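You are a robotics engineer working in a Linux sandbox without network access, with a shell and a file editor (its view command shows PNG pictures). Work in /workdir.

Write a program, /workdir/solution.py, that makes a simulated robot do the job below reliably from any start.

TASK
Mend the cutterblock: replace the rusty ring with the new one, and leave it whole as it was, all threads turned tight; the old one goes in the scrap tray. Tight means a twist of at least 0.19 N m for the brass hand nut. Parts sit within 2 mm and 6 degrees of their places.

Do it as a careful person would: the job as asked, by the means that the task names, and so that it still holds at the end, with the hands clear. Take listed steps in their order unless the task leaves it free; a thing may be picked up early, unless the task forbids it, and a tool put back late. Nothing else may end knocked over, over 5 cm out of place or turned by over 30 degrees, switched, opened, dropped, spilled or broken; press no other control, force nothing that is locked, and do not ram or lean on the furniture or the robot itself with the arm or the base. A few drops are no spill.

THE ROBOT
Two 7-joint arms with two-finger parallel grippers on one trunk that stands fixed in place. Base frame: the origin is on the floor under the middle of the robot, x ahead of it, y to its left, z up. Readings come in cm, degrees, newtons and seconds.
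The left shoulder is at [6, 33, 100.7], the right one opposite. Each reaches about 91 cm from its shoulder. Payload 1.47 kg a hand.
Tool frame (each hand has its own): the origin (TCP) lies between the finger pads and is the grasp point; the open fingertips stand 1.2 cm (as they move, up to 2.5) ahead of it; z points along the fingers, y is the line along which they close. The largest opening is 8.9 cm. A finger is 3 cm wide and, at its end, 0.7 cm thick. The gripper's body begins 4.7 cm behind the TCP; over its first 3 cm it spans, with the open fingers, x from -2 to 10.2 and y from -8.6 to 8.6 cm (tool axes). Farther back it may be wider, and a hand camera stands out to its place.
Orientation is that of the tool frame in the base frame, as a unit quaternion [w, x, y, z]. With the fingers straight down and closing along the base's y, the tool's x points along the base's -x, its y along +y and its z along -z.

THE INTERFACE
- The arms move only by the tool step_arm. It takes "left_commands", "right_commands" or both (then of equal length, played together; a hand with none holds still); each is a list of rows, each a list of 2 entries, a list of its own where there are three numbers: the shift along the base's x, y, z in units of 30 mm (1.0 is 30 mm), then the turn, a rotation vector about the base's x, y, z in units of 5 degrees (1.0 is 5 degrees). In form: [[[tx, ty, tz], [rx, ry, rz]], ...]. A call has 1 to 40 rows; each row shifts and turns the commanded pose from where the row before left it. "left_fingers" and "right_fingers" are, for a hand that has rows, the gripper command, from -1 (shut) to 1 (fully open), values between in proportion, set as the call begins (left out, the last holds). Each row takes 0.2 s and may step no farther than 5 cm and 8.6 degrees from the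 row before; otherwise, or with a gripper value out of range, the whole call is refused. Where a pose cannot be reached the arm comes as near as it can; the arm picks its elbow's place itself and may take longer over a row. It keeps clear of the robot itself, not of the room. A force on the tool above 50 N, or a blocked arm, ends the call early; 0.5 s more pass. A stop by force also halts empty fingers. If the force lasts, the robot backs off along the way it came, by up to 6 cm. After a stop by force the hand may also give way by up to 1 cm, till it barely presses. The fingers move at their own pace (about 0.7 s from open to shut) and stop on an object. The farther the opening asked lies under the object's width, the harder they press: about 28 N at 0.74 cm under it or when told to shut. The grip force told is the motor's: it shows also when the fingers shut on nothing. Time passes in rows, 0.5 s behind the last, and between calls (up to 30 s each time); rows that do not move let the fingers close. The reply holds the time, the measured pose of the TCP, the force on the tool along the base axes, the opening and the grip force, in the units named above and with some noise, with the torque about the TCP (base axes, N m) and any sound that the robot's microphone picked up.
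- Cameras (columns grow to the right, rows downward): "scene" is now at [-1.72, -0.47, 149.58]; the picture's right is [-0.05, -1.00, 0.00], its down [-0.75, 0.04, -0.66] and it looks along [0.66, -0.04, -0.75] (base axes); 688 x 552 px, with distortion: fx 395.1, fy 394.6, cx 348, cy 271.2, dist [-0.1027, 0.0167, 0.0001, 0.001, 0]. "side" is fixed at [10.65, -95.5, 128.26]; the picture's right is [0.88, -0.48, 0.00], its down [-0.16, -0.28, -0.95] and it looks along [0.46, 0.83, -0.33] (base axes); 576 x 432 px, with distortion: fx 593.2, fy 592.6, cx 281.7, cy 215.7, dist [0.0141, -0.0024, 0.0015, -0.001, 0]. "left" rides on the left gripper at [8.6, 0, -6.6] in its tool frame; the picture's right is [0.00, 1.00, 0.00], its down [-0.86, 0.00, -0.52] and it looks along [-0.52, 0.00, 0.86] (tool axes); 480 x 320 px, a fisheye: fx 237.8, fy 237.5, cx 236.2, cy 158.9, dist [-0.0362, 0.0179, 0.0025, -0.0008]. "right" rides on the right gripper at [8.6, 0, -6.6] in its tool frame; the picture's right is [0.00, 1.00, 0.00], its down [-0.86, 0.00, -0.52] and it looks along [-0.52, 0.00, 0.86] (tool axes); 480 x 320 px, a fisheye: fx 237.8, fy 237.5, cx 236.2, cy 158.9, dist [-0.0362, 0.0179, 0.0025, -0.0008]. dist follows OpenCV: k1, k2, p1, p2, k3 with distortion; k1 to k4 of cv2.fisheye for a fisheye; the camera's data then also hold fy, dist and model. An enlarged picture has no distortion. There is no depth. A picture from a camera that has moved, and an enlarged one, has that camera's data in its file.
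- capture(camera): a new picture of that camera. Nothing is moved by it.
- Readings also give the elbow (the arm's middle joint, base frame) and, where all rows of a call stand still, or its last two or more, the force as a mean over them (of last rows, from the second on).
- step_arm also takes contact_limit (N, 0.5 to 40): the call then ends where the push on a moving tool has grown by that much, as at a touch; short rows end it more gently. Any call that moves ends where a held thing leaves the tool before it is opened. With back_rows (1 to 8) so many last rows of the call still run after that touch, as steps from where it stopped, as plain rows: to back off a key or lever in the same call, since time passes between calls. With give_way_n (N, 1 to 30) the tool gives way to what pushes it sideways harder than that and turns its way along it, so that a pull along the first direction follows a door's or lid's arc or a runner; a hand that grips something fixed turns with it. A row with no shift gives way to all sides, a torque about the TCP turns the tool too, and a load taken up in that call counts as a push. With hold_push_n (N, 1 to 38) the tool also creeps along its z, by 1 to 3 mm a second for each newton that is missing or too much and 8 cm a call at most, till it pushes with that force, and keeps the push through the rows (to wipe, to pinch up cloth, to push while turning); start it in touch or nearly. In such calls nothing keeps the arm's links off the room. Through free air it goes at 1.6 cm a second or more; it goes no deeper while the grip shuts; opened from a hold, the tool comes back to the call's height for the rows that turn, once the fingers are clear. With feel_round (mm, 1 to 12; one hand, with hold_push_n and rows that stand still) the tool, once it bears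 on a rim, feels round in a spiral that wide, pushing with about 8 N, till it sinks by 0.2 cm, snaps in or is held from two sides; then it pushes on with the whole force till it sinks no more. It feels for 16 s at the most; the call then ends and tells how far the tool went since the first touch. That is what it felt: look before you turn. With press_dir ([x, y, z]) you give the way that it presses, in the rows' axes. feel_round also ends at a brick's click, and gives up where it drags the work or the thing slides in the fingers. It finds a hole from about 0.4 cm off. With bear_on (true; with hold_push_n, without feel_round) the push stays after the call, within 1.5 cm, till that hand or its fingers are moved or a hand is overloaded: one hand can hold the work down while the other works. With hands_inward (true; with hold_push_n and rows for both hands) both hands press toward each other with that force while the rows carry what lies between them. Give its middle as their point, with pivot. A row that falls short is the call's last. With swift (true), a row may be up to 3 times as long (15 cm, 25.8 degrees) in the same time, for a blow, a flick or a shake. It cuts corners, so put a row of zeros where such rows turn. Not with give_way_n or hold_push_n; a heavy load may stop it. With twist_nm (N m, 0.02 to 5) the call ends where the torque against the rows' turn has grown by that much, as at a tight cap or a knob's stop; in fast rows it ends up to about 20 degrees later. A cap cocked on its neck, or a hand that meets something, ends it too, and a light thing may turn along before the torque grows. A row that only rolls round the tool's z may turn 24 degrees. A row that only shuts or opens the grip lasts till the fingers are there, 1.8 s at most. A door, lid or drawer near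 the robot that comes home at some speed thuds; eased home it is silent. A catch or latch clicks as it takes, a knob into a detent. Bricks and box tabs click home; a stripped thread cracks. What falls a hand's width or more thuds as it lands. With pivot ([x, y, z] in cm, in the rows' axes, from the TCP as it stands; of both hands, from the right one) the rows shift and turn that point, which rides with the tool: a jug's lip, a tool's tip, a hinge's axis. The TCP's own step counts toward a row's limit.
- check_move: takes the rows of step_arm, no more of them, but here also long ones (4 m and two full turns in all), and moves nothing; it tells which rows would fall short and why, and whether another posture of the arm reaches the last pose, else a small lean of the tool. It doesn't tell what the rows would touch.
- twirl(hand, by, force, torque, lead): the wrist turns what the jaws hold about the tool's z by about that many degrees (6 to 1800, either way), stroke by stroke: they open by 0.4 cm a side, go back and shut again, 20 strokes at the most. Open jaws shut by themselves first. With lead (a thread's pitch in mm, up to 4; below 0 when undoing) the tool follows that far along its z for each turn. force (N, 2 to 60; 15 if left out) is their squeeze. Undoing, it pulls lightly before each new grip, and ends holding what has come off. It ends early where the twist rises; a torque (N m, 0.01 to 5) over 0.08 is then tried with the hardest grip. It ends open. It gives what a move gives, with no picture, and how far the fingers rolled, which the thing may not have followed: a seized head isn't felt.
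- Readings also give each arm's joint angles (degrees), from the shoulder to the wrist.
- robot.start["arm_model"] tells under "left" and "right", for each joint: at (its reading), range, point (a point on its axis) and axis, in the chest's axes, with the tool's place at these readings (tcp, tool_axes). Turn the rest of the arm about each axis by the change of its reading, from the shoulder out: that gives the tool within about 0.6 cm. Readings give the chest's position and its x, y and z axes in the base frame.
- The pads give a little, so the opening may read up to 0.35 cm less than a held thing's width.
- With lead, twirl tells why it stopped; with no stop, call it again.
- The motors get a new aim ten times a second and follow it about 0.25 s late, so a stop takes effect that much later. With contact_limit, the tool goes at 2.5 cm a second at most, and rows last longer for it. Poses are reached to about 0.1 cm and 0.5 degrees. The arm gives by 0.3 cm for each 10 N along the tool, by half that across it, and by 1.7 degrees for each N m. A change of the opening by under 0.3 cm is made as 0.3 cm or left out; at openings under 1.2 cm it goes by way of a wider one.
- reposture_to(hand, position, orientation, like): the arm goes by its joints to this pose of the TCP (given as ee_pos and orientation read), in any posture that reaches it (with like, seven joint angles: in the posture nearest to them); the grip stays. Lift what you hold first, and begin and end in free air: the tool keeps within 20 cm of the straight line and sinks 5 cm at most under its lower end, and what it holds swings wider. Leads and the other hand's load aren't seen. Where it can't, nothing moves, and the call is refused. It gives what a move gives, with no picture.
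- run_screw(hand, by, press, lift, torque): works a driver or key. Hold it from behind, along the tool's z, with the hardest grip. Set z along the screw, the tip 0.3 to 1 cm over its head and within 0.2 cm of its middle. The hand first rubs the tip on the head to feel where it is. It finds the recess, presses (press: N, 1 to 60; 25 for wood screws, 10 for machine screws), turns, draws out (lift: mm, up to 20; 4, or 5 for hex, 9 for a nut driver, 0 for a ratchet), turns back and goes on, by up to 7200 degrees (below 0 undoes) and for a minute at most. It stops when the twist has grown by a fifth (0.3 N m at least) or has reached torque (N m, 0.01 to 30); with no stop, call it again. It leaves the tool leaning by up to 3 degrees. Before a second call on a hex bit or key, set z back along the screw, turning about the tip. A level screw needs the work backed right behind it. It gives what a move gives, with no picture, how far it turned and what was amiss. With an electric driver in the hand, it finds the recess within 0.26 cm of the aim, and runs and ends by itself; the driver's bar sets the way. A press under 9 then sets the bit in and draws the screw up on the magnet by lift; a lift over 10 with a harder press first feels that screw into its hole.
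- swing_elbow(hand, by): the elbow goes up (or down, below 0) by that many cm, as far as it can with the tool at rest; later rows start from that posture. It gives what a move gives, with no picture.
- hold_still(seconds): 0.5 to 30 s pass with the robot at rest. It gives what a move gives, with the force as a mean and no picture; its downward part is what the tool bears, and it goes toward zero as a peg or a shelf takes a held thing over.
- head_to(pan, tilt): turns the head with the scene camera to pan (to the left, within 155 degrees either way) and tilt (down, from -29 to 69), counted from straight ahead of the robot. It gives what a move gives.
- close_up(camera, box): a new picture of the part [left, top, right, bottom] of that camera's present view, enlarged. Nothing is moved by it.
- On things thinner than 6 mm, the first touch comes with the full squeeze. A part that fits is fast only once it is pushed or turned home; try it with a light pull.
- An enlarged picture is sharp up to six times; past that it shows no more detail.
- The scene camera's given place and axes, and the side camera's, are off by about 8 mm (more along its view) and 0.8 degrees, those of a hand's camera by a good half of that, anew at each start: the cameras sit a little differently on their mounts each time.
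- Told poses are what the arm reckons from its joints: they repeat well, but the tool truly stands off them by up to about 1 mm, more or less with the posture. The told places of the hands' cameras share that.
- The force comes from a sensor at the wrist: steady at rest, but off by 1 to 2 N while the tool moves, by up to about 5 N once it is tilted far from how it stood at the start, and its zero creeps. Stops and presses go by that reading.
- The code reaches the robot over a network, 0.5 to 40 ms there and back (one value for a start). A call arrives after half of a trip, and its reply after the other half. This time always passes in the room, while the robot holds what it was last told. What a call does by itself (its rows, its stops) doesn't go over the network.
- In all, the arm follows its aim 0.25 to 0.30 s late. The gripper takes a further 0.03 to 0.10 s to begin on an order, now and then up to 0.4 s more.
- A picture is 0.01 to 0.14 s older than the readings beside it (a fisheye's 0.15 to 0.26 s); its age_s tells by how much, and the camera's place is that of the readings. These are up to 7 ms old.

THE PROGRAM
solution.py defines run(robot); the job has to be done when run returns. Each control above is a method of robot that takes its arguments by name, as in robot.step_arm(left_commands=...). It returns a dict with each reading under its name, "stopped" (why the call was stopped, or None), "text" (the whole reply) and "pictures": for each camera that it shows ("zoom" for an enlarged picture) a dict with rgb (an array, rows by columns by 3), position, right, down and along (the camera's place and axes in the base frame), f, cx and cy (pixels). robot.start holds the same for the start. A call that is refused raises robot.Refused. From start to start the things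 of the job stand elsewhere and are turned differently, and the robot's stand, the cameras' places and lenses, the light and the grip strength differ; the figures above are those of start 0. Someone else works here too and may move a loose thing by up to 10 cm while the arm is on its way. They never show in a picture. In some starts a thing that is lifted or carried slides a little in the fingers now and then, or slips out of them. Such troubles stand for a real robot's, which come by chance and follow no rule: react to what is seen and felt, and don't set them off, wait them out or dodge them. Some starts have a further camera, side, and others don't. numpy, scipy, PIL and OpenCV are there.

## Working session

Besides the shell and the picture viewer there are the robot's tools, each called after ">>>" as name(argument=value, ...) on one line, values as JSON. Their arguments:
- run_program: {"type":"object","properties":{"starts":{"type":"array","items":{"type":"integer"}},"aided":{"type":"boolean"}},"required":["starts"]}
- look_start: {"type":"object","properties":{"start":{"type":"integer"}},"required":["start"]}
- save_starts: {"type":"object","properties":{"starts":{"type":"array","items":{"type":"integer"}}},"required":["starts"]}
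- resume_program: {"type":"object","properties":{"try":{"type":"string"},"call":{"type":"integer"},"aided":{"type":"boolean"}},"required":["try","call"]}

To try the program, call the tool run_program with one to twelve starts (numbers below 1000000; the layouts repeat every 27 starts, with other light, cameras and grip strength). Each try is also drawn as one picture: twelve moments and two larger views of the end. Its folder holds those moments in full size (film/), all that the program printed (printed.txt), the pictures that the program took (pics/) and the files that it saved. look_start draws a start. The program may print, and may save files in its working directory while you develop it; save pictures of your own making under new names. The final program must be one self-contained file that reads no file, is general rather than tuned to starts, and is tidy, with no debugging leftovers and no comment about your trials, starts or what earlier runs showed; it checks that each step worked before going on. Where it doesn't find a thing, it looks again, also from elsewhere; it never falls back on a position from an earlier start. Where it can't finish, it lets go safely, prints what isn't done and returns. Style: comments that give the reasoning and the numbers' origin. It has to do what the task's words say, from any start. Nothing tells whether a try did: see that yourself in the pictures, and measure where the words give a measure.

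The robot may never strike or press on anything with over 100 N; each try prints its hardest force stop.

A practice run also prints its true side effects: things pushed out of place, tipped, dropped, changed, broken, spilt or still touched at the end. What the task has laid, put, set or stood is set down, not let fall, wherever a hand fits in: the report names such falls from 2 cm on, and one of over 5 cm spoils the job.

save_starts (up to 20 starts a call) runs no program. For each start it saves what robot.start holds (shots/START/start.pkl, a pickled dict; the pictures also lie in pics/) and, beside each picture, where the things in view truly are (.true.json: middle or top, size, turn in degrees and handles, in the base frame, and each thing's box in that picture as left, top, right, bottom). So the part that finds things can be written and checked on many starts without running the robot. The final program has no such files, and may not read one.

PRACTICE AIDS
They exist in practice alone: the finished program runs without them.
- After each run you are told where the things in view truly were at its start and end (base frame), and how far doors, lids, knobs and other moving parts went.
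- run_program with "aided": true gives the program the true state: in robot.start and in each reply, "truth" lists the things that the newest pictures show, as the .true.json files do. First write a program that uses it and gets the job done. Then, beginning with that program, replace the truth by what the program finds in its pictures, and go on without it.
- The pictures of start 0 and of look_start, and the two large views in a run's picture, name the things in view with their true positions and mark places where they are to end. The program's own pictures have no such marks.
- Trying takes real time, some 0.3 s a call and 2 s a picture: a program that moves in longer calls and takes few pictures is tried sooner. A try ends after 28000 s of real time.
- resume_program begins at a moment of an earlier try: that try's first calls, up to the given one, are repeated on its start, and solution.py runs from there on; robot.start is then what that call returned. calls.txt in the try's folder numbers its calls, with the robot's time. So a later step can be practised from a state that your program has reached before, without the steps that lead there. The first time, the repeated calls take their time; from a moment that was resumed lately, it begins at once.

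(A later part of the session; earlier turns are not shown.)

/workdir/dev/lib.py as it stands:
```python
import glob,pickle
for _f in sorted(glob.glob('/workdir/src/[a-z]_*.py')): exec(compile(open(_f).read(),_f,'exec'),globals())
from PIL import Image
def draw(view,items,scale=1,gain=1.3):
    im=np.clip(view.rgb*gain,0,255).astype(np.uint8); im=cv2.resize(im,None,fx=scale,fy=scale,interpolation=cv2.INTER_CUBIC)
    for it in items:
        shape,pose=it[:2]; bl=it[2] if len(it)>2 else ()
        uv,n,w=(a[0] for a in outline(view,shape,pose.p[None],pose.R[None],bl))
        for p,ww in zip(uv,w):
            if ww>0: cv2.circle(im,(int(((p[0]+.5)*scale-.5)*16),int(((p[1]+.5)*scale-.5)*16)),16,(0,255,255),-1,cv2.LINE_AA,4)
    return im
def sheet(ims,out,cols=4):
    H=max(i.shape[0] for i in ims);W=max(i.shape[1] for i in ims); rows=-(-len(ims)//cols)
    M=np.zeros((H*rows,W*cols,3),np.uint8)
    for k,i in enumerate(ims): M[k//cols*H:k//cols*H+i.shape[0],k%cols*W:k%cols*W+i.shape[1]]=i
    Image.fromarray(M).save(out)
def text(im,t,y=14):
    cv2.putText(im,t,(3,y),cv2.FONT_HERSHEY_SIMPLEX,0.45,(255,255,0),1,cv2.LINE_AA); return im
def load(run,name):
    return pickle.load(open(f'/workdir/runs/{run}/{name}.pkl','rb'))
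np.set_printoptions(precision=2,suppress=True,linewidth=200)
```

View /tmp/a.png

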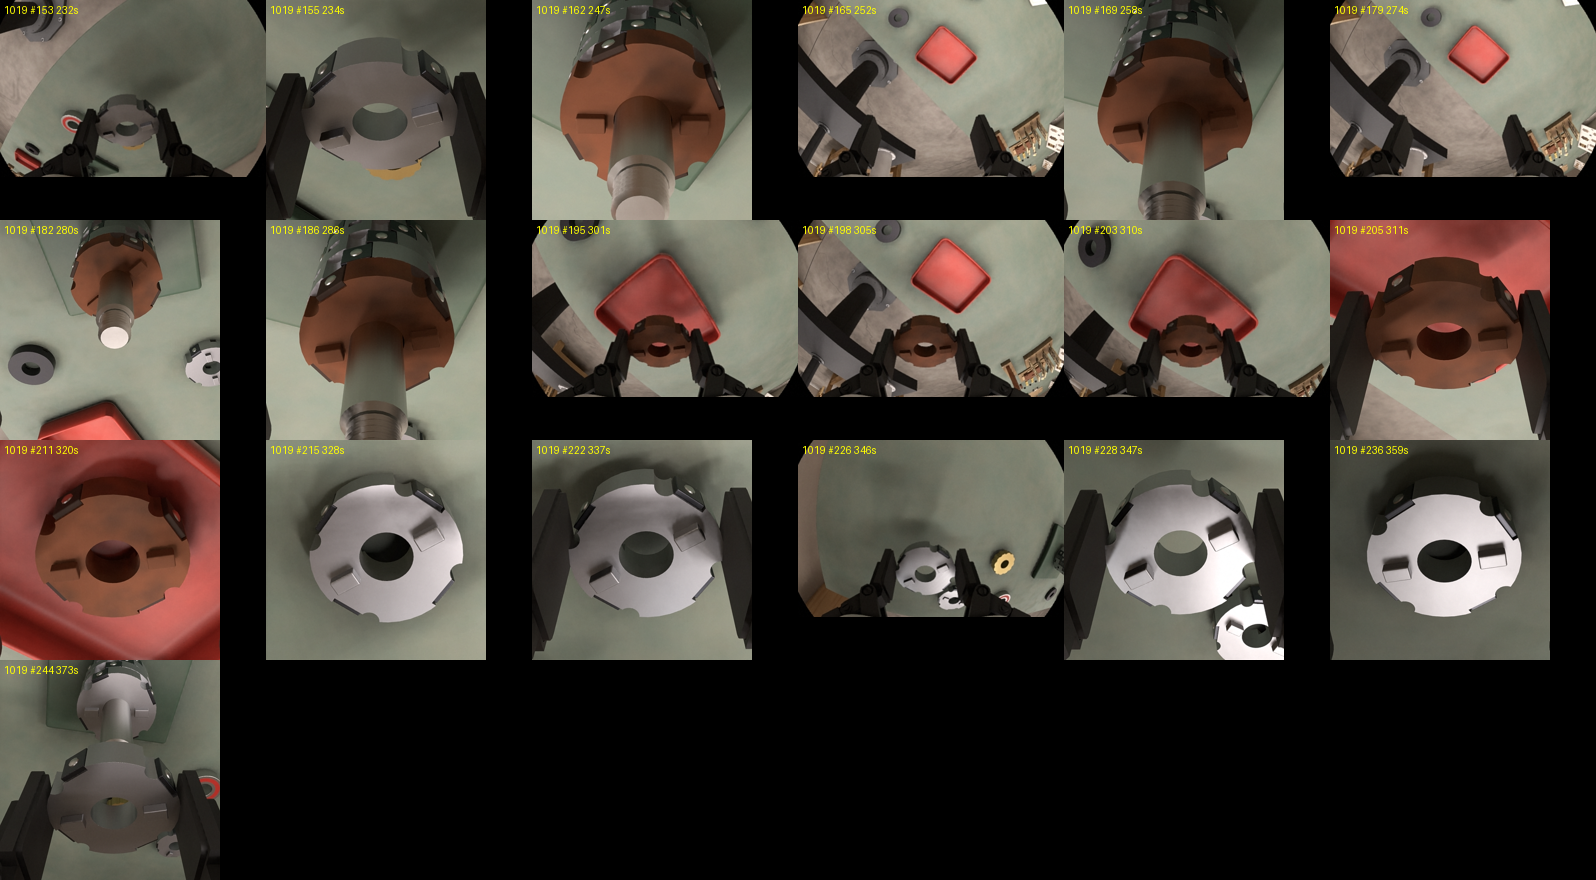

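```bash
cd /workdir && md5sum solution.py dev/final_a.py && wc -l solution.py && ls runs | tail -30 && ls runs/046_start1019 && cat /tmp/traychk.py
```

```text
fad6c49b8c4df9bf1699eb4999e01b1e  solution.py
fad6c49b8c4df9bf1699eb4999e01b1e  dev/final_a.py
1943 solution.py
043_start139
043_start140
043_start141
043_start142
043_start143
044_start140
045_start1000
045_start1001
045_start1002
045_start1003
045_start1004
045_start1005
045_start1006
045_start1007
045_start1008
045_start1009
045_start1010
045_start1011
046_start1012
046_start1013
046_start1014
046_start1015
046_start1016
046_start1017
046_start1018
046_start1019
046_start1020
046_start1021
046_start1022
046_start1023
calls.txt
film
film.png
pics
printed.txt
solution.py
exec(open('/workdir/dev/lib.py').read())
import json
def view(n):
    f=f'/workdir/runs/046_start1019/pics/{n:03d}_left'
    return View(dict(json.load(open(f+'.json')),rgb=np.array(Image.open(f+'.png').convert('RGB'))))
import os; print([f for f in sorted(os.listdir('/workdir/runs/046_start1019/pics')) if f.endswith('left.png')])
true=level([59.6,-10.6,74.0],-77)
ims=[]
for a,b in ((179,195),(198,203),(165,195)):
    va,vb=view(a),view(b)
    pose,q=fit_box(va,TRAY,true.p,2.4); print('wide',a,pose.p-true.p,round(wrap(pose.yaw-true.yaw,180),1),round(q,2))
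    ims.append(draw(va,[(TRAY,pose)],1,1))
    for reaches in ((0.4,0.2),(0.8,0.4,0.2)):
        t=refine(vb,TRAY,pose,ON_A_PLANE,(),reaches)
        for blur in (0.05,0.1):
            h,tot=tally(vb,TRAY,t.p[None],t.R[None],blur); print('   hover',b,reaches,t.p-true.p,round(wrap(t.yaw-true.yaw,180),1),'blur',blur,'share %.2f'%(h[0]/tot[0]))
    ims.append(draw(vb,[(TRAY,t)],1,1))
sheet(ims[:4],'/tmp/a.png',2)
```

```bash
cd /workdir && sed -i 's/((179,195),(198,203),(165,195))/((213,230),(234,239),(197,230))/' /tmp/traychk.py && python3 /tmp/traychk.py; ls runs/046_start1012/film; grep -n "def scrap" -A60 solution.py
```

```text
['000_left.png', '010_left.png', '032_left.png', '035_left.png', '116_left.png', '138_left.png', '159_left.png', '184_left.png', '197_left.png', '213_left.png', '230_left.png', '234_left.png', '239_left.png', '264_left.png', '437_left.png']
wide 213 [-0.48  0.57  0.  ] -0.1 1.0
   hover 230 (0.4, 0.2) [-0.39  0.44  0.  ] -0.1 blur 0.05 share 0.48
   hover 230 (0.4, 0.2) [-0.39  0.44  0.  ] -0.1 blur 0.1 share 0.53
   hover 230 (0.8, 0.4, 0.2) [-0.31  0.08  0.  ] 0.0 blur 0.05 share 0.72
   hover 230 (0.8, 0.4, 0.2) [-0.31  0.08  0.  ] 0.0 blur 0.1 share 0.74
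wide 234 [-0.41  0.41  0.  ] 0.0 1.0
   hover 239 (0.4, 0.2) [-0.46  0.45  0.  ] 0.3 blur 0.05 share 0.57
   hover 239 (0.4, 0.2) [-0.46  0.45  0.  ] 0.3 blur 0.1 share 0.57
   hover 239 (0.8, 0.4, 0.2) [-0.38  0.1   0.  ] 0.1 blur 0.05 share 0.74
   hover 239 (0.8, 0.4, 0.2) [-0.38  0.1   0.  ] 0.1 blur 0.1 share 0.74
wide 197 [-0.48  0.54  0.  ] 0.1 1.0
   hover 230 (0.4, 0.2) [-0.39  0.42  0.  ] -0.1 blur 0.05 share 0.49
   hover 230 (0.4, 0.2) [-0.39  0.42  0.  ] -0.1 blur 0.1 share 0.54
   hover 230 (0.8, 0.4, 0.2) [-0.31  0.08  0.  ] 0.0 blur 0.05 share 0.72
   hover 230 (0.8, 0.4, 0.2) [-0.31  0.08  0.  ] 0.0 blur 0.1 share 0.74
00_0s.png
01_21s.png
02_54s.png
03_76s.png
04_98s.png
05_124s.png
06_177s.png
07_223s.png
08_280s.png
09_350s.png
10_484s.png
11_549s.png
1739:    def scrap(self, ring):
1740-        if not self.held:
1741-            self.find_tray([self.bench.tray.p])
1742-            if ring.pose is None or not (self.on_spindle(ring.pose.p) or self.examine(ring, ring.pose.p)):
1743-                self.find(ring)
1744-            if not ring.has_just_fallen() and self.in_tray(ring):
1745-                return
1746-        # A far tray is reached only by a leaning hand, and the ring has to be taken with that lean.
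1747-        if not self.held or not any(self.tray_placings(ring, self.grip)):
1748-            lean = next((lean for lean in range(0, 56, 5) if any(
1749-                self.arm.reaches(tool.raised(6), 2.0)
1750-                for tool in self.tray_placings(ring, grip_on(RING, lean, SHIFTS[min(3, (lean + 14) // 15)])))), None)
1751-            if lean is None:
1752-                raise Stuck("the scrap tray is out of reach")
1753-            self.fetch(ring, lean, either_face=True)
1754-        for tool in islice(self.tray_placings(ring, self.grip), 8):
1755-            hover = self.plan.clear_above(tool, self.hand(), 4.5)
1756-            if self.plan.can_get_to(tool, hover, self.hand()):
1757-                break
1758-        else:
1759-            self.set_down()
1760-            raise Trouble("the rusty ring can't be laid in the tray with this grip")
1761-        self.travel(hover)
1762-        view = self.look()
1763-        tray = refine(view, TRAY, self.bench.tray, ON_A_PLANE, (), (0.4, 0.2))
1764-        if evidence(view, TRAY, tray.p[None], tray.R[None], 0.05)[0] <= 0 or apart(tray.p, self.bench.tray.p) > 1.2:
1765-            self.find_tray([tray.p])
1766-            raise Trouble("the scrap tray wasn't where it had been")
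1767-        self.lower_onto(tool)
1768-        if not self.inspect(ring):
1769-            ring.pose = None
1770-        if ring.pose is None or not self.in_tray(ring):
1771-            raise Trouble("the rusty ring doesn't lie in the tray")
1772-
1773-    def measure_base(self, view):
1774-        """Sees the uppermost part on the spindle, past whatever the hand holds."""
1775-        base, blockers = self.bench.base, self.bench.spindle()
1776-        if self.held:
1777-            held = self.held.shape
1778-            blockers.append((self.arm.pose @ self.grip, held.radius + 0.05, -held.below, held.above))
1779-        pose, quality = fit(view, base.shape, *around(view, base.pose.p, 0.7), base.pose.R[None], ON_A_PLANE, blockers)
1780-        # The black collar's rim hardly shows against the ring under it, so less will do just where it should be.
1781-        if quality < GOOD_FIT - 0.1 * (apart(pose.p, base.pose.p) < 0.25):
1782-            self.find_stand(base)
1783-            raise Trouble("the " + base.name + " wasn't seen on the spindle")
1784-        self.move_stand(flat(pose.p - self.bench.stand.p))
1785-        base.pose = pose
1786-
1787-    def over_seat(self, part):
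1788-        """The tool pose that holds the part level over the spindle, turned to the dogs beneath."""
1789-        place = self.bench.stand.p + UP * (SPINDLE_TOP + part.shape.below + 1.1)
1790-        if part.shape in (RING, COLLAR):
1791-            yaws = self.bench.base.pose.yaw - (SLOT_ANGLE if part.shape is RING else 0) + np.array([0, 180])
1792-            tools = [level(place, yaw) @ self.grip.inverse() for yaw in yaws]
1793-            return min(tools, key=lambda tool: abs(self.arm.stance(tool)[6] - 180))
1794-        # The nut needs a whole stroke ahead of it; the bearing gets the turn that it had.
1795-        as_it_was = self.arm.stance(level(place) @ self.grip.inverse())[6]
1796-        winding = WINDINGS[1] if part.shape is NUT else np.clip(as_it_was, *WINDINGS)
1797-        return Pose(place, (self.arm.posed(place, winding) @ self.grip).aligned(UP).R) @ self.grip.inverse()
1798-
1799-    def line_up(self, part):
```

View /workdir/runs/046_start1019/film.png

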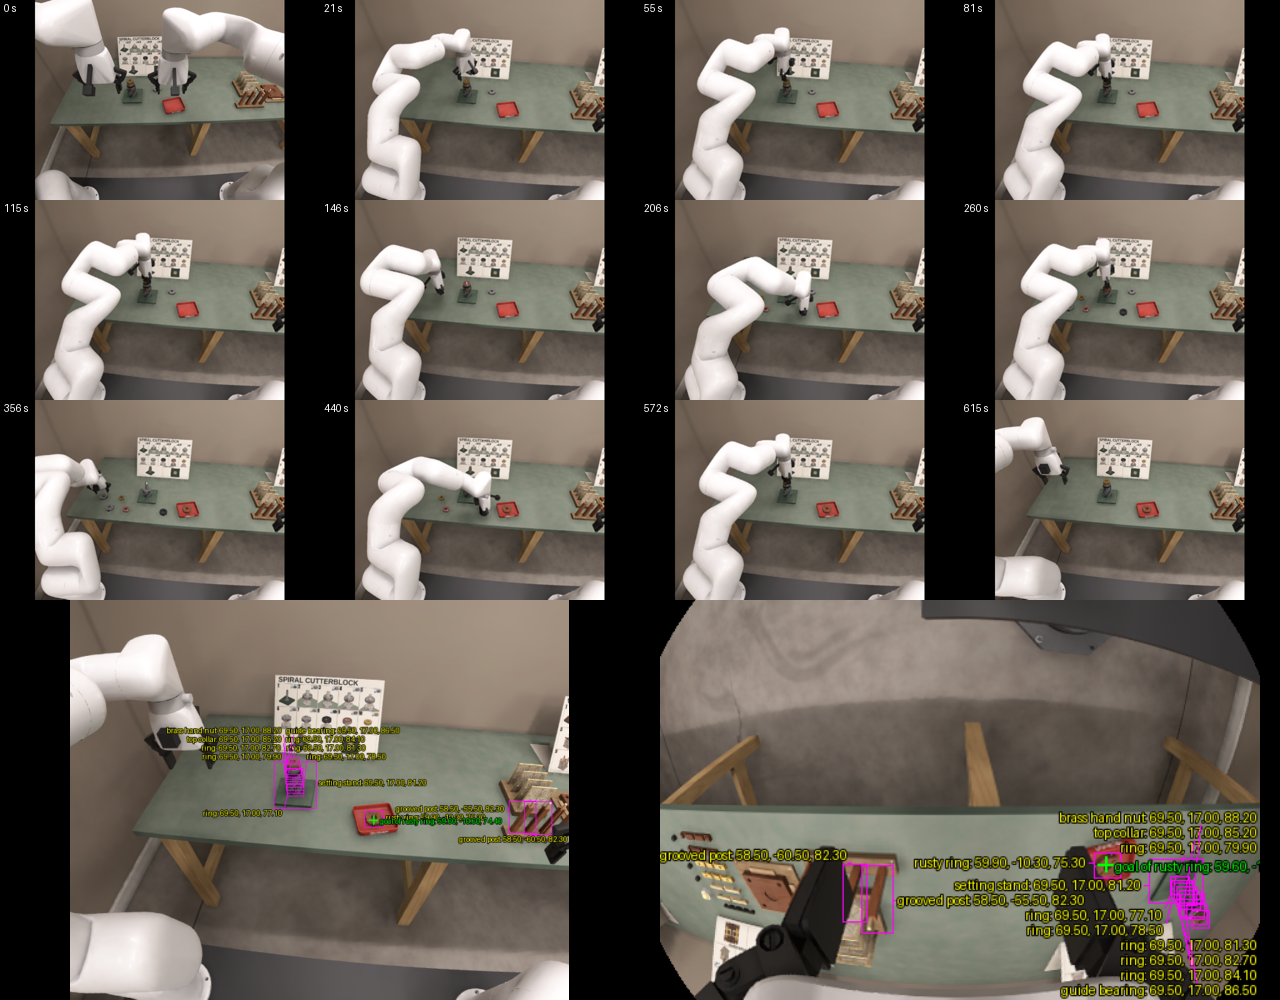

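```bash
cd /workdir && sed -n 1,520p solution.py
```

```text
"""Mends a cutterblock: the rusty ring comes out and the new one goes in.

The block is a stack on an upright spindle: six cutter rings that lock to each
other by dogs and slots, a collar, a guide bearing and a brass hand nut.
The left arm does all of the work:

1. It finds the stand with the head's camera, then measures the nut from four
   sides and by touch, which also calibrates the hand's camera.
2. It unscrews the nut and lays the parts aside, down to the rusty ring.
3. It lays that ring in the scrap tray.
4. It puts on the new ring and then the other parts in their old order, each
   with its slot over the dogs beneath, and tightens the nut by torque.

Things are found by fitting models of their edges to the pictures. Each is
looked at again just before it is touched, since someone may have moved it, and
each step is checked by sight or by feel. A step that fails is taken up again
from whatever state a fresh look shows.

Lengths are in cm and angles in degrees, in the robot's base frame.
"""

from functools import partial
from itertools import islice

import cv2
import numpy as np
from scipy import ndimage
from scipy.optimize import least_squares
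from scipy.spatial.transform import Rotation

OUT, SIDE, UP = np.eye(3)


# ---------------------------------------------------------------- geometry

def unit(v):
    v = np.asarray(v, float)
    return v / (np.linalg.norm(v, axis=-1, keepdims=True) + 1e-12)


def from_rotvec(degrees):
    return cv2.Rodrigues(np.radians(np.asarray(degrees, float)))[0]


def rotvec(matrix):
    return np.degrees(cv2.Rodrigues(matrix)[0].ravel())


def turn(axis, degrees):
    return from_rotvec(unit(axis) * degrees)


def heading(degrees):
    a = np.radians(degrees)
    return np.stack([np.cos(a), np.sin(a), np.zeros_like(a)], -1)


def bearing_of(v):
    return float(np.degrees(np.arctan2(v[1], v[0])))


def wrap(degrees, period=360.0):
    return (degrees + period / 2) % period - period / 2


def angle_between(a, b):
    return float(np.degrees(np.arccos(np.clip(unit(a) @ unit(b), -1, 1))))


def swing(a, b):
    """The least rotation that takes direction a to b, as a rotation vector in degrees."""
    return unit(np.cross(a, b)) * angle_between(a, b)


def flat(v):
    return np.array([v[0], v[1], 0.0])


def at_height(v, z):
    v = np.asarray(v, float)
    return np.concatenate([v[..., :2], np.full(v.shape[:-1] + (1,), z)], -1)


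def apart(a, b):
    """Distance seen from above."""
    return np.hypot(a[..., 0] - b[..., 0], a[..., 1] - b[..., 1])


def lattice(*axes):
    return np.stack(np.meshgrid(*axes, indexing="ij"), -1).reshape(-1, len(axes))


def span(reach, step):
    n = int(round(reach / step))
    return np.arange(-n, n + 1) * step


class Pose:
    """A place p and the axes R (as columns) of a part or of the tool."""

    def __init__(self, p, R=None):
        self.p = np.array(p, float)
        self.R = np.eye(3) if R is None else np.array(R, float)

    def __matmul__(self, other):
        return Pose(self.p + self.R @ other.p, self.R @ other.R)

    def inverse(self):
        return Pose(-self.R.T @ self.p, self.R.T)

    def apply(self, points):
        return np.asarray(points) @ self.R.T + self.p

    def shifted(self, by):
        return Pose(self.p + by, self.R)

    def raised(self, by):
        return Pose(self.p + UP * by, self.R)

    def spun(self, degrees):
        """Turned about its own z."""
        return Pose(self.p, self.R @ turn(UP, degrees))

    def flipped(self):
        return Pose(self.p, self.R @ turn(OUT, 180))

    def aligned(self, axis):
        """Tilted the least way till its z lies along the axis."""
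        return Pose(self.p, from_rotvec(swing(self.axis, axis)) @ self.R)

    def angle_to(self, other):
        return float(np.linalg.norm(rotvec(other.R @ self.R.T)))

    @property
    def axis(self):
        return self.R[:, 2]

    @property
    def yaw(self):
        return bearing_of(self.R[:, 0])

    @property
    def tilt(self):
        return angle_between(self.axis, UP)


def level(p, yaw=0.0):
    return Pose(p, turn(UP, yaw))


# ---------------------------------------------------------------- the parts
# Sizes (cm, degrees) were measured on enlarged pictures and with the jaws.

DOG_HEIGHT = 0.4        # two dogs on each ring engage a slot under the next part
DOG_PLAY = 0.5          # degrees that the stack can be twisted either way for each cm of its height
SLOT_ANGLE = -20.0      # a ring's slot against its own dogs: this makes the spiral
NUT_TOP = 15.0          # heights over the bench: the tight nut's top,
SPINDLE_TOP = 14.4      # the spindle's tip,
SPINDLE_SHOULDER = 13.0     # the end of its thread
PLATE_TOP = 1.2         # and the stand's square plate
PLATE_HALF = 6.5
PITCH = 0.2             # a right-hand thread,
THREAD = 1.1            # on which the nut travels this far
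TRAY_HALF = np.array([6.5, 5.5])
TRAY_TOP, TRAY_FLOOR, TRAY_WALL = 2.5, 0.4, 0.3
BORE = 1.03             # radius, in the rings and the collar
SLOT_HALF = 0.33        # half the slot's width


class Edges:
    """The edges that a camera can see on a thing, as points in the thing's own frame.

    Each row holds a point, its tangent, the normals of the two faces that meet there,
    its weight, and whether it shows only when both faces are seen (else one will do).
    """

    def __init__(self):
        self.rows = np.zeros((0, 14))

    def add(self, points, tangents, first, second, weight, both=False):
        n = len(points)
        columns = [np.broadcast_to(c, (n, 3)) for c in (points, unit(tangents), first, second)]
        self.rows = np.vstack([self.rows, np.hstack(columns + [np.full((n, 2), (weight, both))])])

    def arc(self, radius, z, start=0.0, end=360.0, centre=(0, 0, 0), rim=False, weight=1.0, gap=0.16):
        """An arc on the face at z; a rim also shows from the side."""
        n = max(2, int(np.radians(end - start) * radius / gap))
        a = start + (np.arange(n) + 0.5) / n * (end - start)
        face = UP * np.sign(z)
        self.add(np.add(centre, heading(a) * radius + UP * z), heading(a + 90), face,
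                 heading(a) if rim else face, weight)

    def line(self, a, b, angle, first, second=None, weight=1.0, both=False):
        """A straight edge from a to b, the whole turned by angle about z."""
        R = turn(UP, angle)
        a, b = R @ a, R @ b
        n = max(2, int(np.linalg.norm(b - a) / 0.14))
        s = ((np.arange(n) + 0.5) / n)[:, None]
        self.add(a + s * (b - a), b - a, R @ first, R @ (first if second is None else second), weight, both)


class Disc(Edges):
    """A disc with a bore. The origin is in the middle of its body, z points to its top face."""

    def __init__(self, radius, height, period, circles, foot=0.0, crest=0.0):
        super().__init__()
        self.radius, self.half = radius, height / 2
        self.period = period                # the turn after which it looks the same; 0 if round
        self.below = self.half + foot       # from the origin to its lowest point
        self.above = self.half + crest      # and to its highest
        self.best_hold = (0, 360, 0)        # see awkward
        self.marks = self                   # the edges that tell its turn
        self.rough = Edges()                # the round edges alone: they fit at any turn
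        for z in (self.half, -self.half):
            self.rough.arc(radius - 0.02, z, rim=True, gap=0.48)
            for r in circles:
                self.rough.arc(r, z if z > 0 else -self.below, weight=2.0, gap=0.48)

    def awkward(self, yaw):
        """A cost for taking it with the hand's camera at that angle from its x axis."""
        angle, period, cost = self.best_hold
        return cost * abs(wrap(yaw - angle, period)) / (period / 2)


def ring_shape():
    s = Disc(2.9, 1.4, 180, [BORE], crest=DOG_HEIGHT)
    h = s.half
    for z in (h, -h):
        s.arc(BORE, z)
    for a in range(0, 360, 90):
        # Round the rim: a square cutter, its chip gullet, then plain rim, into which the slot opens.
        cutter, w, back, front = a + 24.5, 0.62, 2.62, 2.83
        for z in (h, -h):
            s.arc(s.radius, z, a + 55, a + 102 if z > 0 or a % 180 == 0 else a + 62, rim=True)
            s.arc(0.4, z, a + 151, a + 301, heading(a + 46) * 2.92)
            s.line([back, -w, z], [back, w, z], cutter, UP * np.sign(z))
            s.line([front, -w, w * np.sign(z)], [front, w, w * np.sign(z)], cutter, OUT)
        for y in (-w, w):
            s.line([front, y, -w], [front, y, w], cutter, OUT)
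    for a in (0, 180):
        near, far, w, top = 1.3, 2.3, 0.29, s.above        # a dog
        for x, n in ((near, -OUT), (far, OUT)):
            for z in (top, h):
                s.line([x, -w, z], [x, w, z], a, n, UP, both=True)
        for y, n in ((-w, -SIDE), (w, SIDE)):
            s.line([near, y, top], [far, y, top], a, UP)
            s.line([near, y, h], [far, y, h], a, n, UP, both=True)
        w, roof = SLOT_HALF, DOG_HEIGHT - h
        mouth = np.sqrt(s.radius ** 2 - w * w)
        s.line([mouth, -w, roof], [mouth, w, roof], a + SLOT_ANGLE, OUT)
        for y in (-w, w):
            s.line([mouth, y, -h], [mouth, y, roof], a + SLOT_ANGLE, OUT)
            s.line([BORE, y, -h], [mouth, y, -h], a + SLOT_ANGLE, -UP)
    s.best_hold = (-10, 90, 4)          # the jaws on plain rim, off the cutters
    return s


def collar_shape():
    s = Disc(2.5, 1.2, 180, [BORE])
    for z in (s.half, -s.half):
        s.arc(s.radius, z, rim=True)
        s.arc(BORE, z)
    # Only the slot tells its turn, and on the black steel that shows plainly only from below.
    s.marks = Edges()
    for a, y in lattice([0, 180], [-SLOT_HALF, SLOT_HALF]):
        s.marks.line([BORE, y, -s.half], [s.radius - 0.05, y, -s.half], a, -UP, weight=2.0)
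    s.rows = np.vstack([s.rows, s.marks.rows])
    return s


def bearing_shape():
    seal = [1.455, 1.99]                # the radii of its red seal
    s = Disc(2.33, 1.4, 0, seal)
    for z in (s.half, -s.half):
        s.arc(s.radius, z, rim=True, weight=0.3)    # rounded and mirror-bright: vague edges
        s.arc(1.07, z, weight=0.3)
        for r in seal:
            s.arc(r, z)
    return s


def nut_shape():
    bore = 0.835
    s = Disc(2.1, 1.2, 30, [bore], foot=0.5)
    s.arc(bore, s.half, weight=2.0)
    s.arc(bore, -s.below, weight=2.0)
    for a in range(0, 360, 30):         # twelve flutes
        for z in (s.half, -s.half):
            s.arc(s.radius, z, a + 8, a + 22, rim=True)
            s.arc(0.435, z, a + 140, a + 220, heading(a) * 2.39)
    return s


def box_shape(half, top):
    """The straight edges of a box with rounded corners; the origin is under its middle."""
    s = Edges()
    for a in range(0, 360, 90):
        x, y = half if a % 180 == 0 else half[::-1]
        s.line([x, 1 - y, top], [x, y - 1, top], a, UP, OUT)
        s.line([x, 1 - y, 0], [x, y - 1, 0], a, OUT)
    s.rows = s.rows[::3]
    return s


RING, COLLAR, BEARING, NUT = ring_shape(), collar_shape(), bearing_shape(), nut_shape()
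PLATE, TRAY = box_shape([PLATE_HALF] * 2, PLATE_TOP), box_shape(TRAY_HALF, TRAY_TOP)


# ---------------------------------------------------------------- pictures

BENCH, GREY, BRASS, RUST, RED, GLARE = range(6)


class View:
    """A picture together with its camera's pose (x right, y down, z along the view)."""

    def __init__(self, picture, correction=None):
        self.data = picture
        self.rgb = picture["rgb"]
        axes = np.column_stack([picture["right"], picture["down"], picture["along"]])
        self.told = Pose(picture["position"], Rotation.from_matrix(axes).as_matrix())
        self.correct(correction)
        self.focal = np.array([picture["f"], picture.get("fy", picture["f"])])
        self.centre = np.array([picture["cx"], picture["cy"]])
        # Logarithms make contrast independent of exposure and colour cast;
        # the 12 keeps the grain of black parts from counting as edges.
        self.log = np.log(self.rgb.astype(np.float32) + 12)
        self.slopes = {}
        self.bench_tone = np.zeros(3)
        self.free = np.pad(np.ones(np.array(self.rgb.shape[:2]) - 6, np.uint8), 3)     # the pixels that count

    def correct(self, correction):
        self.camera = self.told if correction is None else self.told @ correction

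    def project(self, points):
        q = (np.asarray(points, float) - self.camera.p) @ self.camera.R
        xy, z, k = q[..., :2], q[..., 2:], self.data.get("dist")
        if self.data.get("model") == "fisheye":
            r = np.linalg.norm(xy, axis=-1, keepdims=True) + 1e-9
            t = np.arctan2(r, z)
            s = t * t
            xy = xy / r * t * (1 + s * (k[0] + s * (k[1] + s * (k[2] + s * k[3]))))
        else:
            xy = xy / np.maximum(z, 1e-3)
            if k is not None:
                s = np.minimum((xy * xy).sum(-1, keepdims=True), 2.0)
                tangential = np.array([k[3], k[2]])
                xy = (xy * (1 + s * (k[0] + s * (k[1] + s * k[4])) + 2 * (xy @ tangential)[..., None])
                      + s * tangential)
        return xy * self.focal + self.centre

    def leave_out(self, points):
        """Leaves out the part of the picture that these points span, with 8 pixels to spare."""
        hull = cv2.convexHull(self.project(points).astype(np.int32))
        cv2.fillConvexPoly(self.free, hull, 0)
        cv2.polylines(self.free, [hull], True, 0, 16)

    def contains(self, uv):
        pixel = np.clip(uv, 0, np.array(self.free.shape[::-1]) - 1).astype(int)
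        return self.free[pixel[..., 1], pixel[..., 0]] > 0

    def shows(self, points):
        """Which points are in the picture, short of a fisheye's dark corners and of the fingers."""
        return self.contains(self.project(points)) & (unit(points - self.camera.p) @ self.camera.axis > 0.55)

    def pixels_per_cm(self, point):
        return self.focal[0] / np.linalg.norm(point - self.camera.p)

    @staticmethod
    def sample(image, uv):
        shape, flat_uv = uv.shape[:-1], uv.reshape(-1, 2).astype(np.float32)
        n = len(flat_uv)
        grid = np.pad(flat_uv, ((0, -n % 1024), (0, 0))).reshape(-1, 1024, 2)   # remap wants a 2-D map
        out = cv2.remap(image, grid, None, cv2.INTER_LINEAR, borderMode=cv2.BORDER_REPLICATE)
        return out.reshape(grid.shape[0] * 1024, -1)[:n].reshape(shape + image.shape[2:])

    def tones(self, blur):
        """Per pixel: brightness, redness and blueness, all as logarithms."""
        r, g, b = cv2.split(cv2.GaussianBlur(self.log, (0, 0), blur))
        return cv2.merge([(r + 2 * g + b) / 4, r - g, b - g])

    def tones_at(self, points):
        return self.sample(self.tones(1.0), self.project(points))

    def learn_bench(self, points):
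        """Takes the bench's tone from points of which most lie on it."""
        self.bench_tone = np.median(self.tones_at(points[self.shows(points)]), 0)

    def colours(self, points):
        """Names the colour at each point, judged against the green bench in the same light."""
        bright, red, blue = np.moveaxis(self.tones_at(points) - self.bench_tone, -1, 0)
        # Shadows and the stand's plate are darker and greener, but never redder.
        bench = (np.hypot(np.maximum(red, 0), blue) < 0.06) & (bright > -0.7) & (bright < 0.45)
        # Grey is 0.06 redder and 0.10 bluer than the bench. Seen from grey, the
        # tray and the bearing's seal lie at 8 degrees, rust at 30 and brass at 69.
        red, blue = red - 0.06, blue - 0.10
        hue = np.degrees(np.arctan2(-blue, red))
        grey = (np.hypot(red, blue) < 0.13) | (hue < -30) | (hue > 95)
        glare = self.sample(self.rgb, self.project(points)).min(-1) > 215     # bare metal mirrors the lamps
        return np.select([bench, glare, grey, hue > 50, hue > 17], [BENCH, GLARE, GREY, BRASS, RUST], RED)

    def slope(self, blur):
        """The structure tensor (xx, xy, yy), scaled so that a step of 1 in tone gives 1."""
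        blur = round(2 * blur) / 2
        if blur not in self.slopes:
            tones = self.tones(blur) * np.float32([1, 2, 1.5])   # hue steps are small but telling
            scale = np.sqrt(2 * np.pi * (blur * blur + 1)) / 8
            gx, gy = (cv2.Sobel(tones, cv2.CV_32F, i, 1 - i, scale=scale) for i in (1, 0))
            self.slopes[blur] = cv2.merge([(gx * gx).sum(2), (gx * gy).sum(2), (gy * gy).sum(2)])
        return self.slopes[blur]

    def edge_strength(self, uv, normal, blur):
        """How strongly the tone steps across the given normals, less its change along the edge."""
        t = self.sample(self.slope(blur), uv)
        nx, ny = normal[..., 0], normal[..., 1]
        across = np.maximum(t[..., 0] * nx * nx + 2 * t[..., 1] * nx * ny + t[..., 2] * ny * ny, 0)
        along = np.maximum(t[..., 0] + t[..., 2] - across, 0)
        return np.maximum(np.sqrt(across) - 1.5 * np.sqrt(along), 0)


def hidden_by(blockers, eye, points):
    """Which points lie behind one of the blockers, each (pose, radius, lowest z, highest z)."""
    hidden = np.zeros(points.shape[:-1], bool)
    for pose, radius, low, high in blockers:
        a, b = pose.inverse().apply(eye), pose.inverse().apply(points)
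        d = b - a
        dz = np.where(np.abs(d[..., 2]) < 1e-6, 1e-6, d[..., 2])
        t0, t1 = (low - a[2]) / dz, (high - a[2]) / dz
        t0, t1 = np.maximum(np.minimum(t0, t1), 0), np.minimum(np.maximum(t0, t1), 0.995)
        t = np.clip(-(d[..., :2] @ a[:2]) / ((d[..., :2] ** 2).sum(-1) + 1e-9), t0, t1)
        hidden |= (t0 < t1) & (np.linalg.norm(a[:2] + t[..., None] * d[..., :2], axis=-1) < radius)
    return hidden


def outline(view, shape, places, axes, blockers=(), stride=1):
    """For many poses of a shape: its edge points' pixels, normals and weights (0 if unseen)."""
    rows = shape.rows[::stride]
    points, tangents, first, second = (rows[:, i:i + 3] @ axes.transpose(0, 2, 1) for i in (0, 3, 6, 9))
    points = points + places[:, None]
    sight = unit(view.camera.p - points)
    first, second = (first * sight).sum(-1), (second * sight).sum(-1)
    facing = np.where(rows[:, 13] > 0, np.minimum(first, second), np.maximum(first, second))
    uv = view.project(points)
    along = unit(view.project(points + 0.02 * tangents) - uv)
    seen = view.contains(uv) & ~hidden_by(blockers, view.camera.p, points)
    weight = rows[:, 12] * seen * np.clip((facing - 0.05) / 0.15, 0, 1)
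    return uv, np.stack([-along[..., 1], along[..., 0]], -1), weight


def tally(view, shape, places, axes, blur_cm, blockers=(), stride=1):
    """For many poses: the weight of the shape's edges that the picture shows, and of all that it should."""
    hit, total = np.zeros(len(places)), np.zeros(len(places))
    blur = np.clip(blur_cm * view.pixels_per_cm(places[0]), 1, 8)
    for i in range(0, len(places), 1500):
        part = slice(i, i + 1500)
        uv, normal, weight = outline(view, shape, places[part], axes[part], blockers, stride)
        s = view.edge_strength(uv, normal, blur) ** 2
        hit[part] = (weight * s / (s + 0.07 ** 2)).sum(1)    # a step of 7 % counts half
        total[part] = weight.sum(1)
    return hit, total


def match(view, shape, places, axes, blur_cm, blockers=(), stride=1):
    """For many poses: the share (0 to 1) of the shape's visible edges that the picture shows."""
    hit, total = tally(view, shape, places, axes, blur_cm, blockers, stride)
    # A pose that shows only a few edges must not win on those few.
    return hit / np.maximum(total, 0.22 * shape.rows[::stride, 12].sum())


def score(view, shape, pose, blockers=()):
    return float(match(view, shape, pose.p[None], pose.R[None], 0.02, blockers)[0])


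def evidence(view, shape, places, axes, blur_cm, blockers=(), expected=0.5):
    """Edges found beyond the share expected. Unlike a share, it prefers the pose that explains more."""
    hit, total = tally(view, shape, places, axes, blur_cm, blockers)
    return hit - expected * total


def trace(view, shape, pose, reach_cm, blockers=()):
    """Looks for the true edge beside each model point; gives points, pixels, normals, weights."""
    uv, normal, weight = (a[0] for a in outline(view, shape, pose.p[None], pose.R[None], blockers))
    keep = weight > 0
    uv, normal, weight, points = uv[keep], normal[keep], weight[keep], shape.rows[keep, :3]
    if not keep.any():
        return points, uv, normal, weight
    scale = view.pixels_per_cm(pose.p)
    reach = max(2.5, reach_cm * scale)
    steps = np.linspace(-reach, reach, 25)
    s = view.edge_strength(uv[:, None] + steps[:, None] * normal[:, None], normal[:, None],
                           np.clip(0.02 * scale, 1, 3))
    # Of several edges the nearer is likelier, unless it is much fainter.
    peak = (s[:, 1:-1] >= s[:, :-2]) & (s[:, 1:-1] >= s[:, 2:])
    merit = peak * s[:, 1:-1] / (s[:, 1:-1] + 0.1) * np.exp(-(steps[1:-1] / reach) ** 2)
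    k, i = merit.argmax(1) + 1, np.arange(len(s))
    a, b, c = s[i, k - 1], s[i, k], s[i, k + 1]
    shift = steps[k] + (steps[1] - steps[0]) * np.clip((c - a) / (2 * (2 * b - a - c) + 1e-9), -1, 1)
    weight = weight * (merit.max(1) > 0) * b * b / (b * b + 0.07 ** 2)
    return points, uv + shift[:, None] * normal, normal, weight


def misfit(view, pose, traced):
    """Weighted distances (cm) of the model's edges from the traced ones."""
    points, uv, normal, weight = traced
    gap = ((view.project(pose.apply(points)) - uv) * normal).sum(1) / view.pixels_per_cm(pose.p)
    return gap, weight


def nudged(pose, x):
    """The pose shifted by x[:3] cm and turned by x[3:] degrees, both in its own axes."""
    return pose @ Pose(x[:3], from_rotvec(x[3:]))


def refine(view, shape, pose, doubt, blockers=(), reaches=(0.2, 0.12, 0.07, 0.05)):
    """Pulls a roughly right pose onto the edges.

    doubt holds the uncertainty of each of the part's six freedoms (cm and
    degrees, in its own axes); a 0 keeps that freedom fixed.
    """
    free = np.flatnonzero(np.array(doubt) > 0)
```

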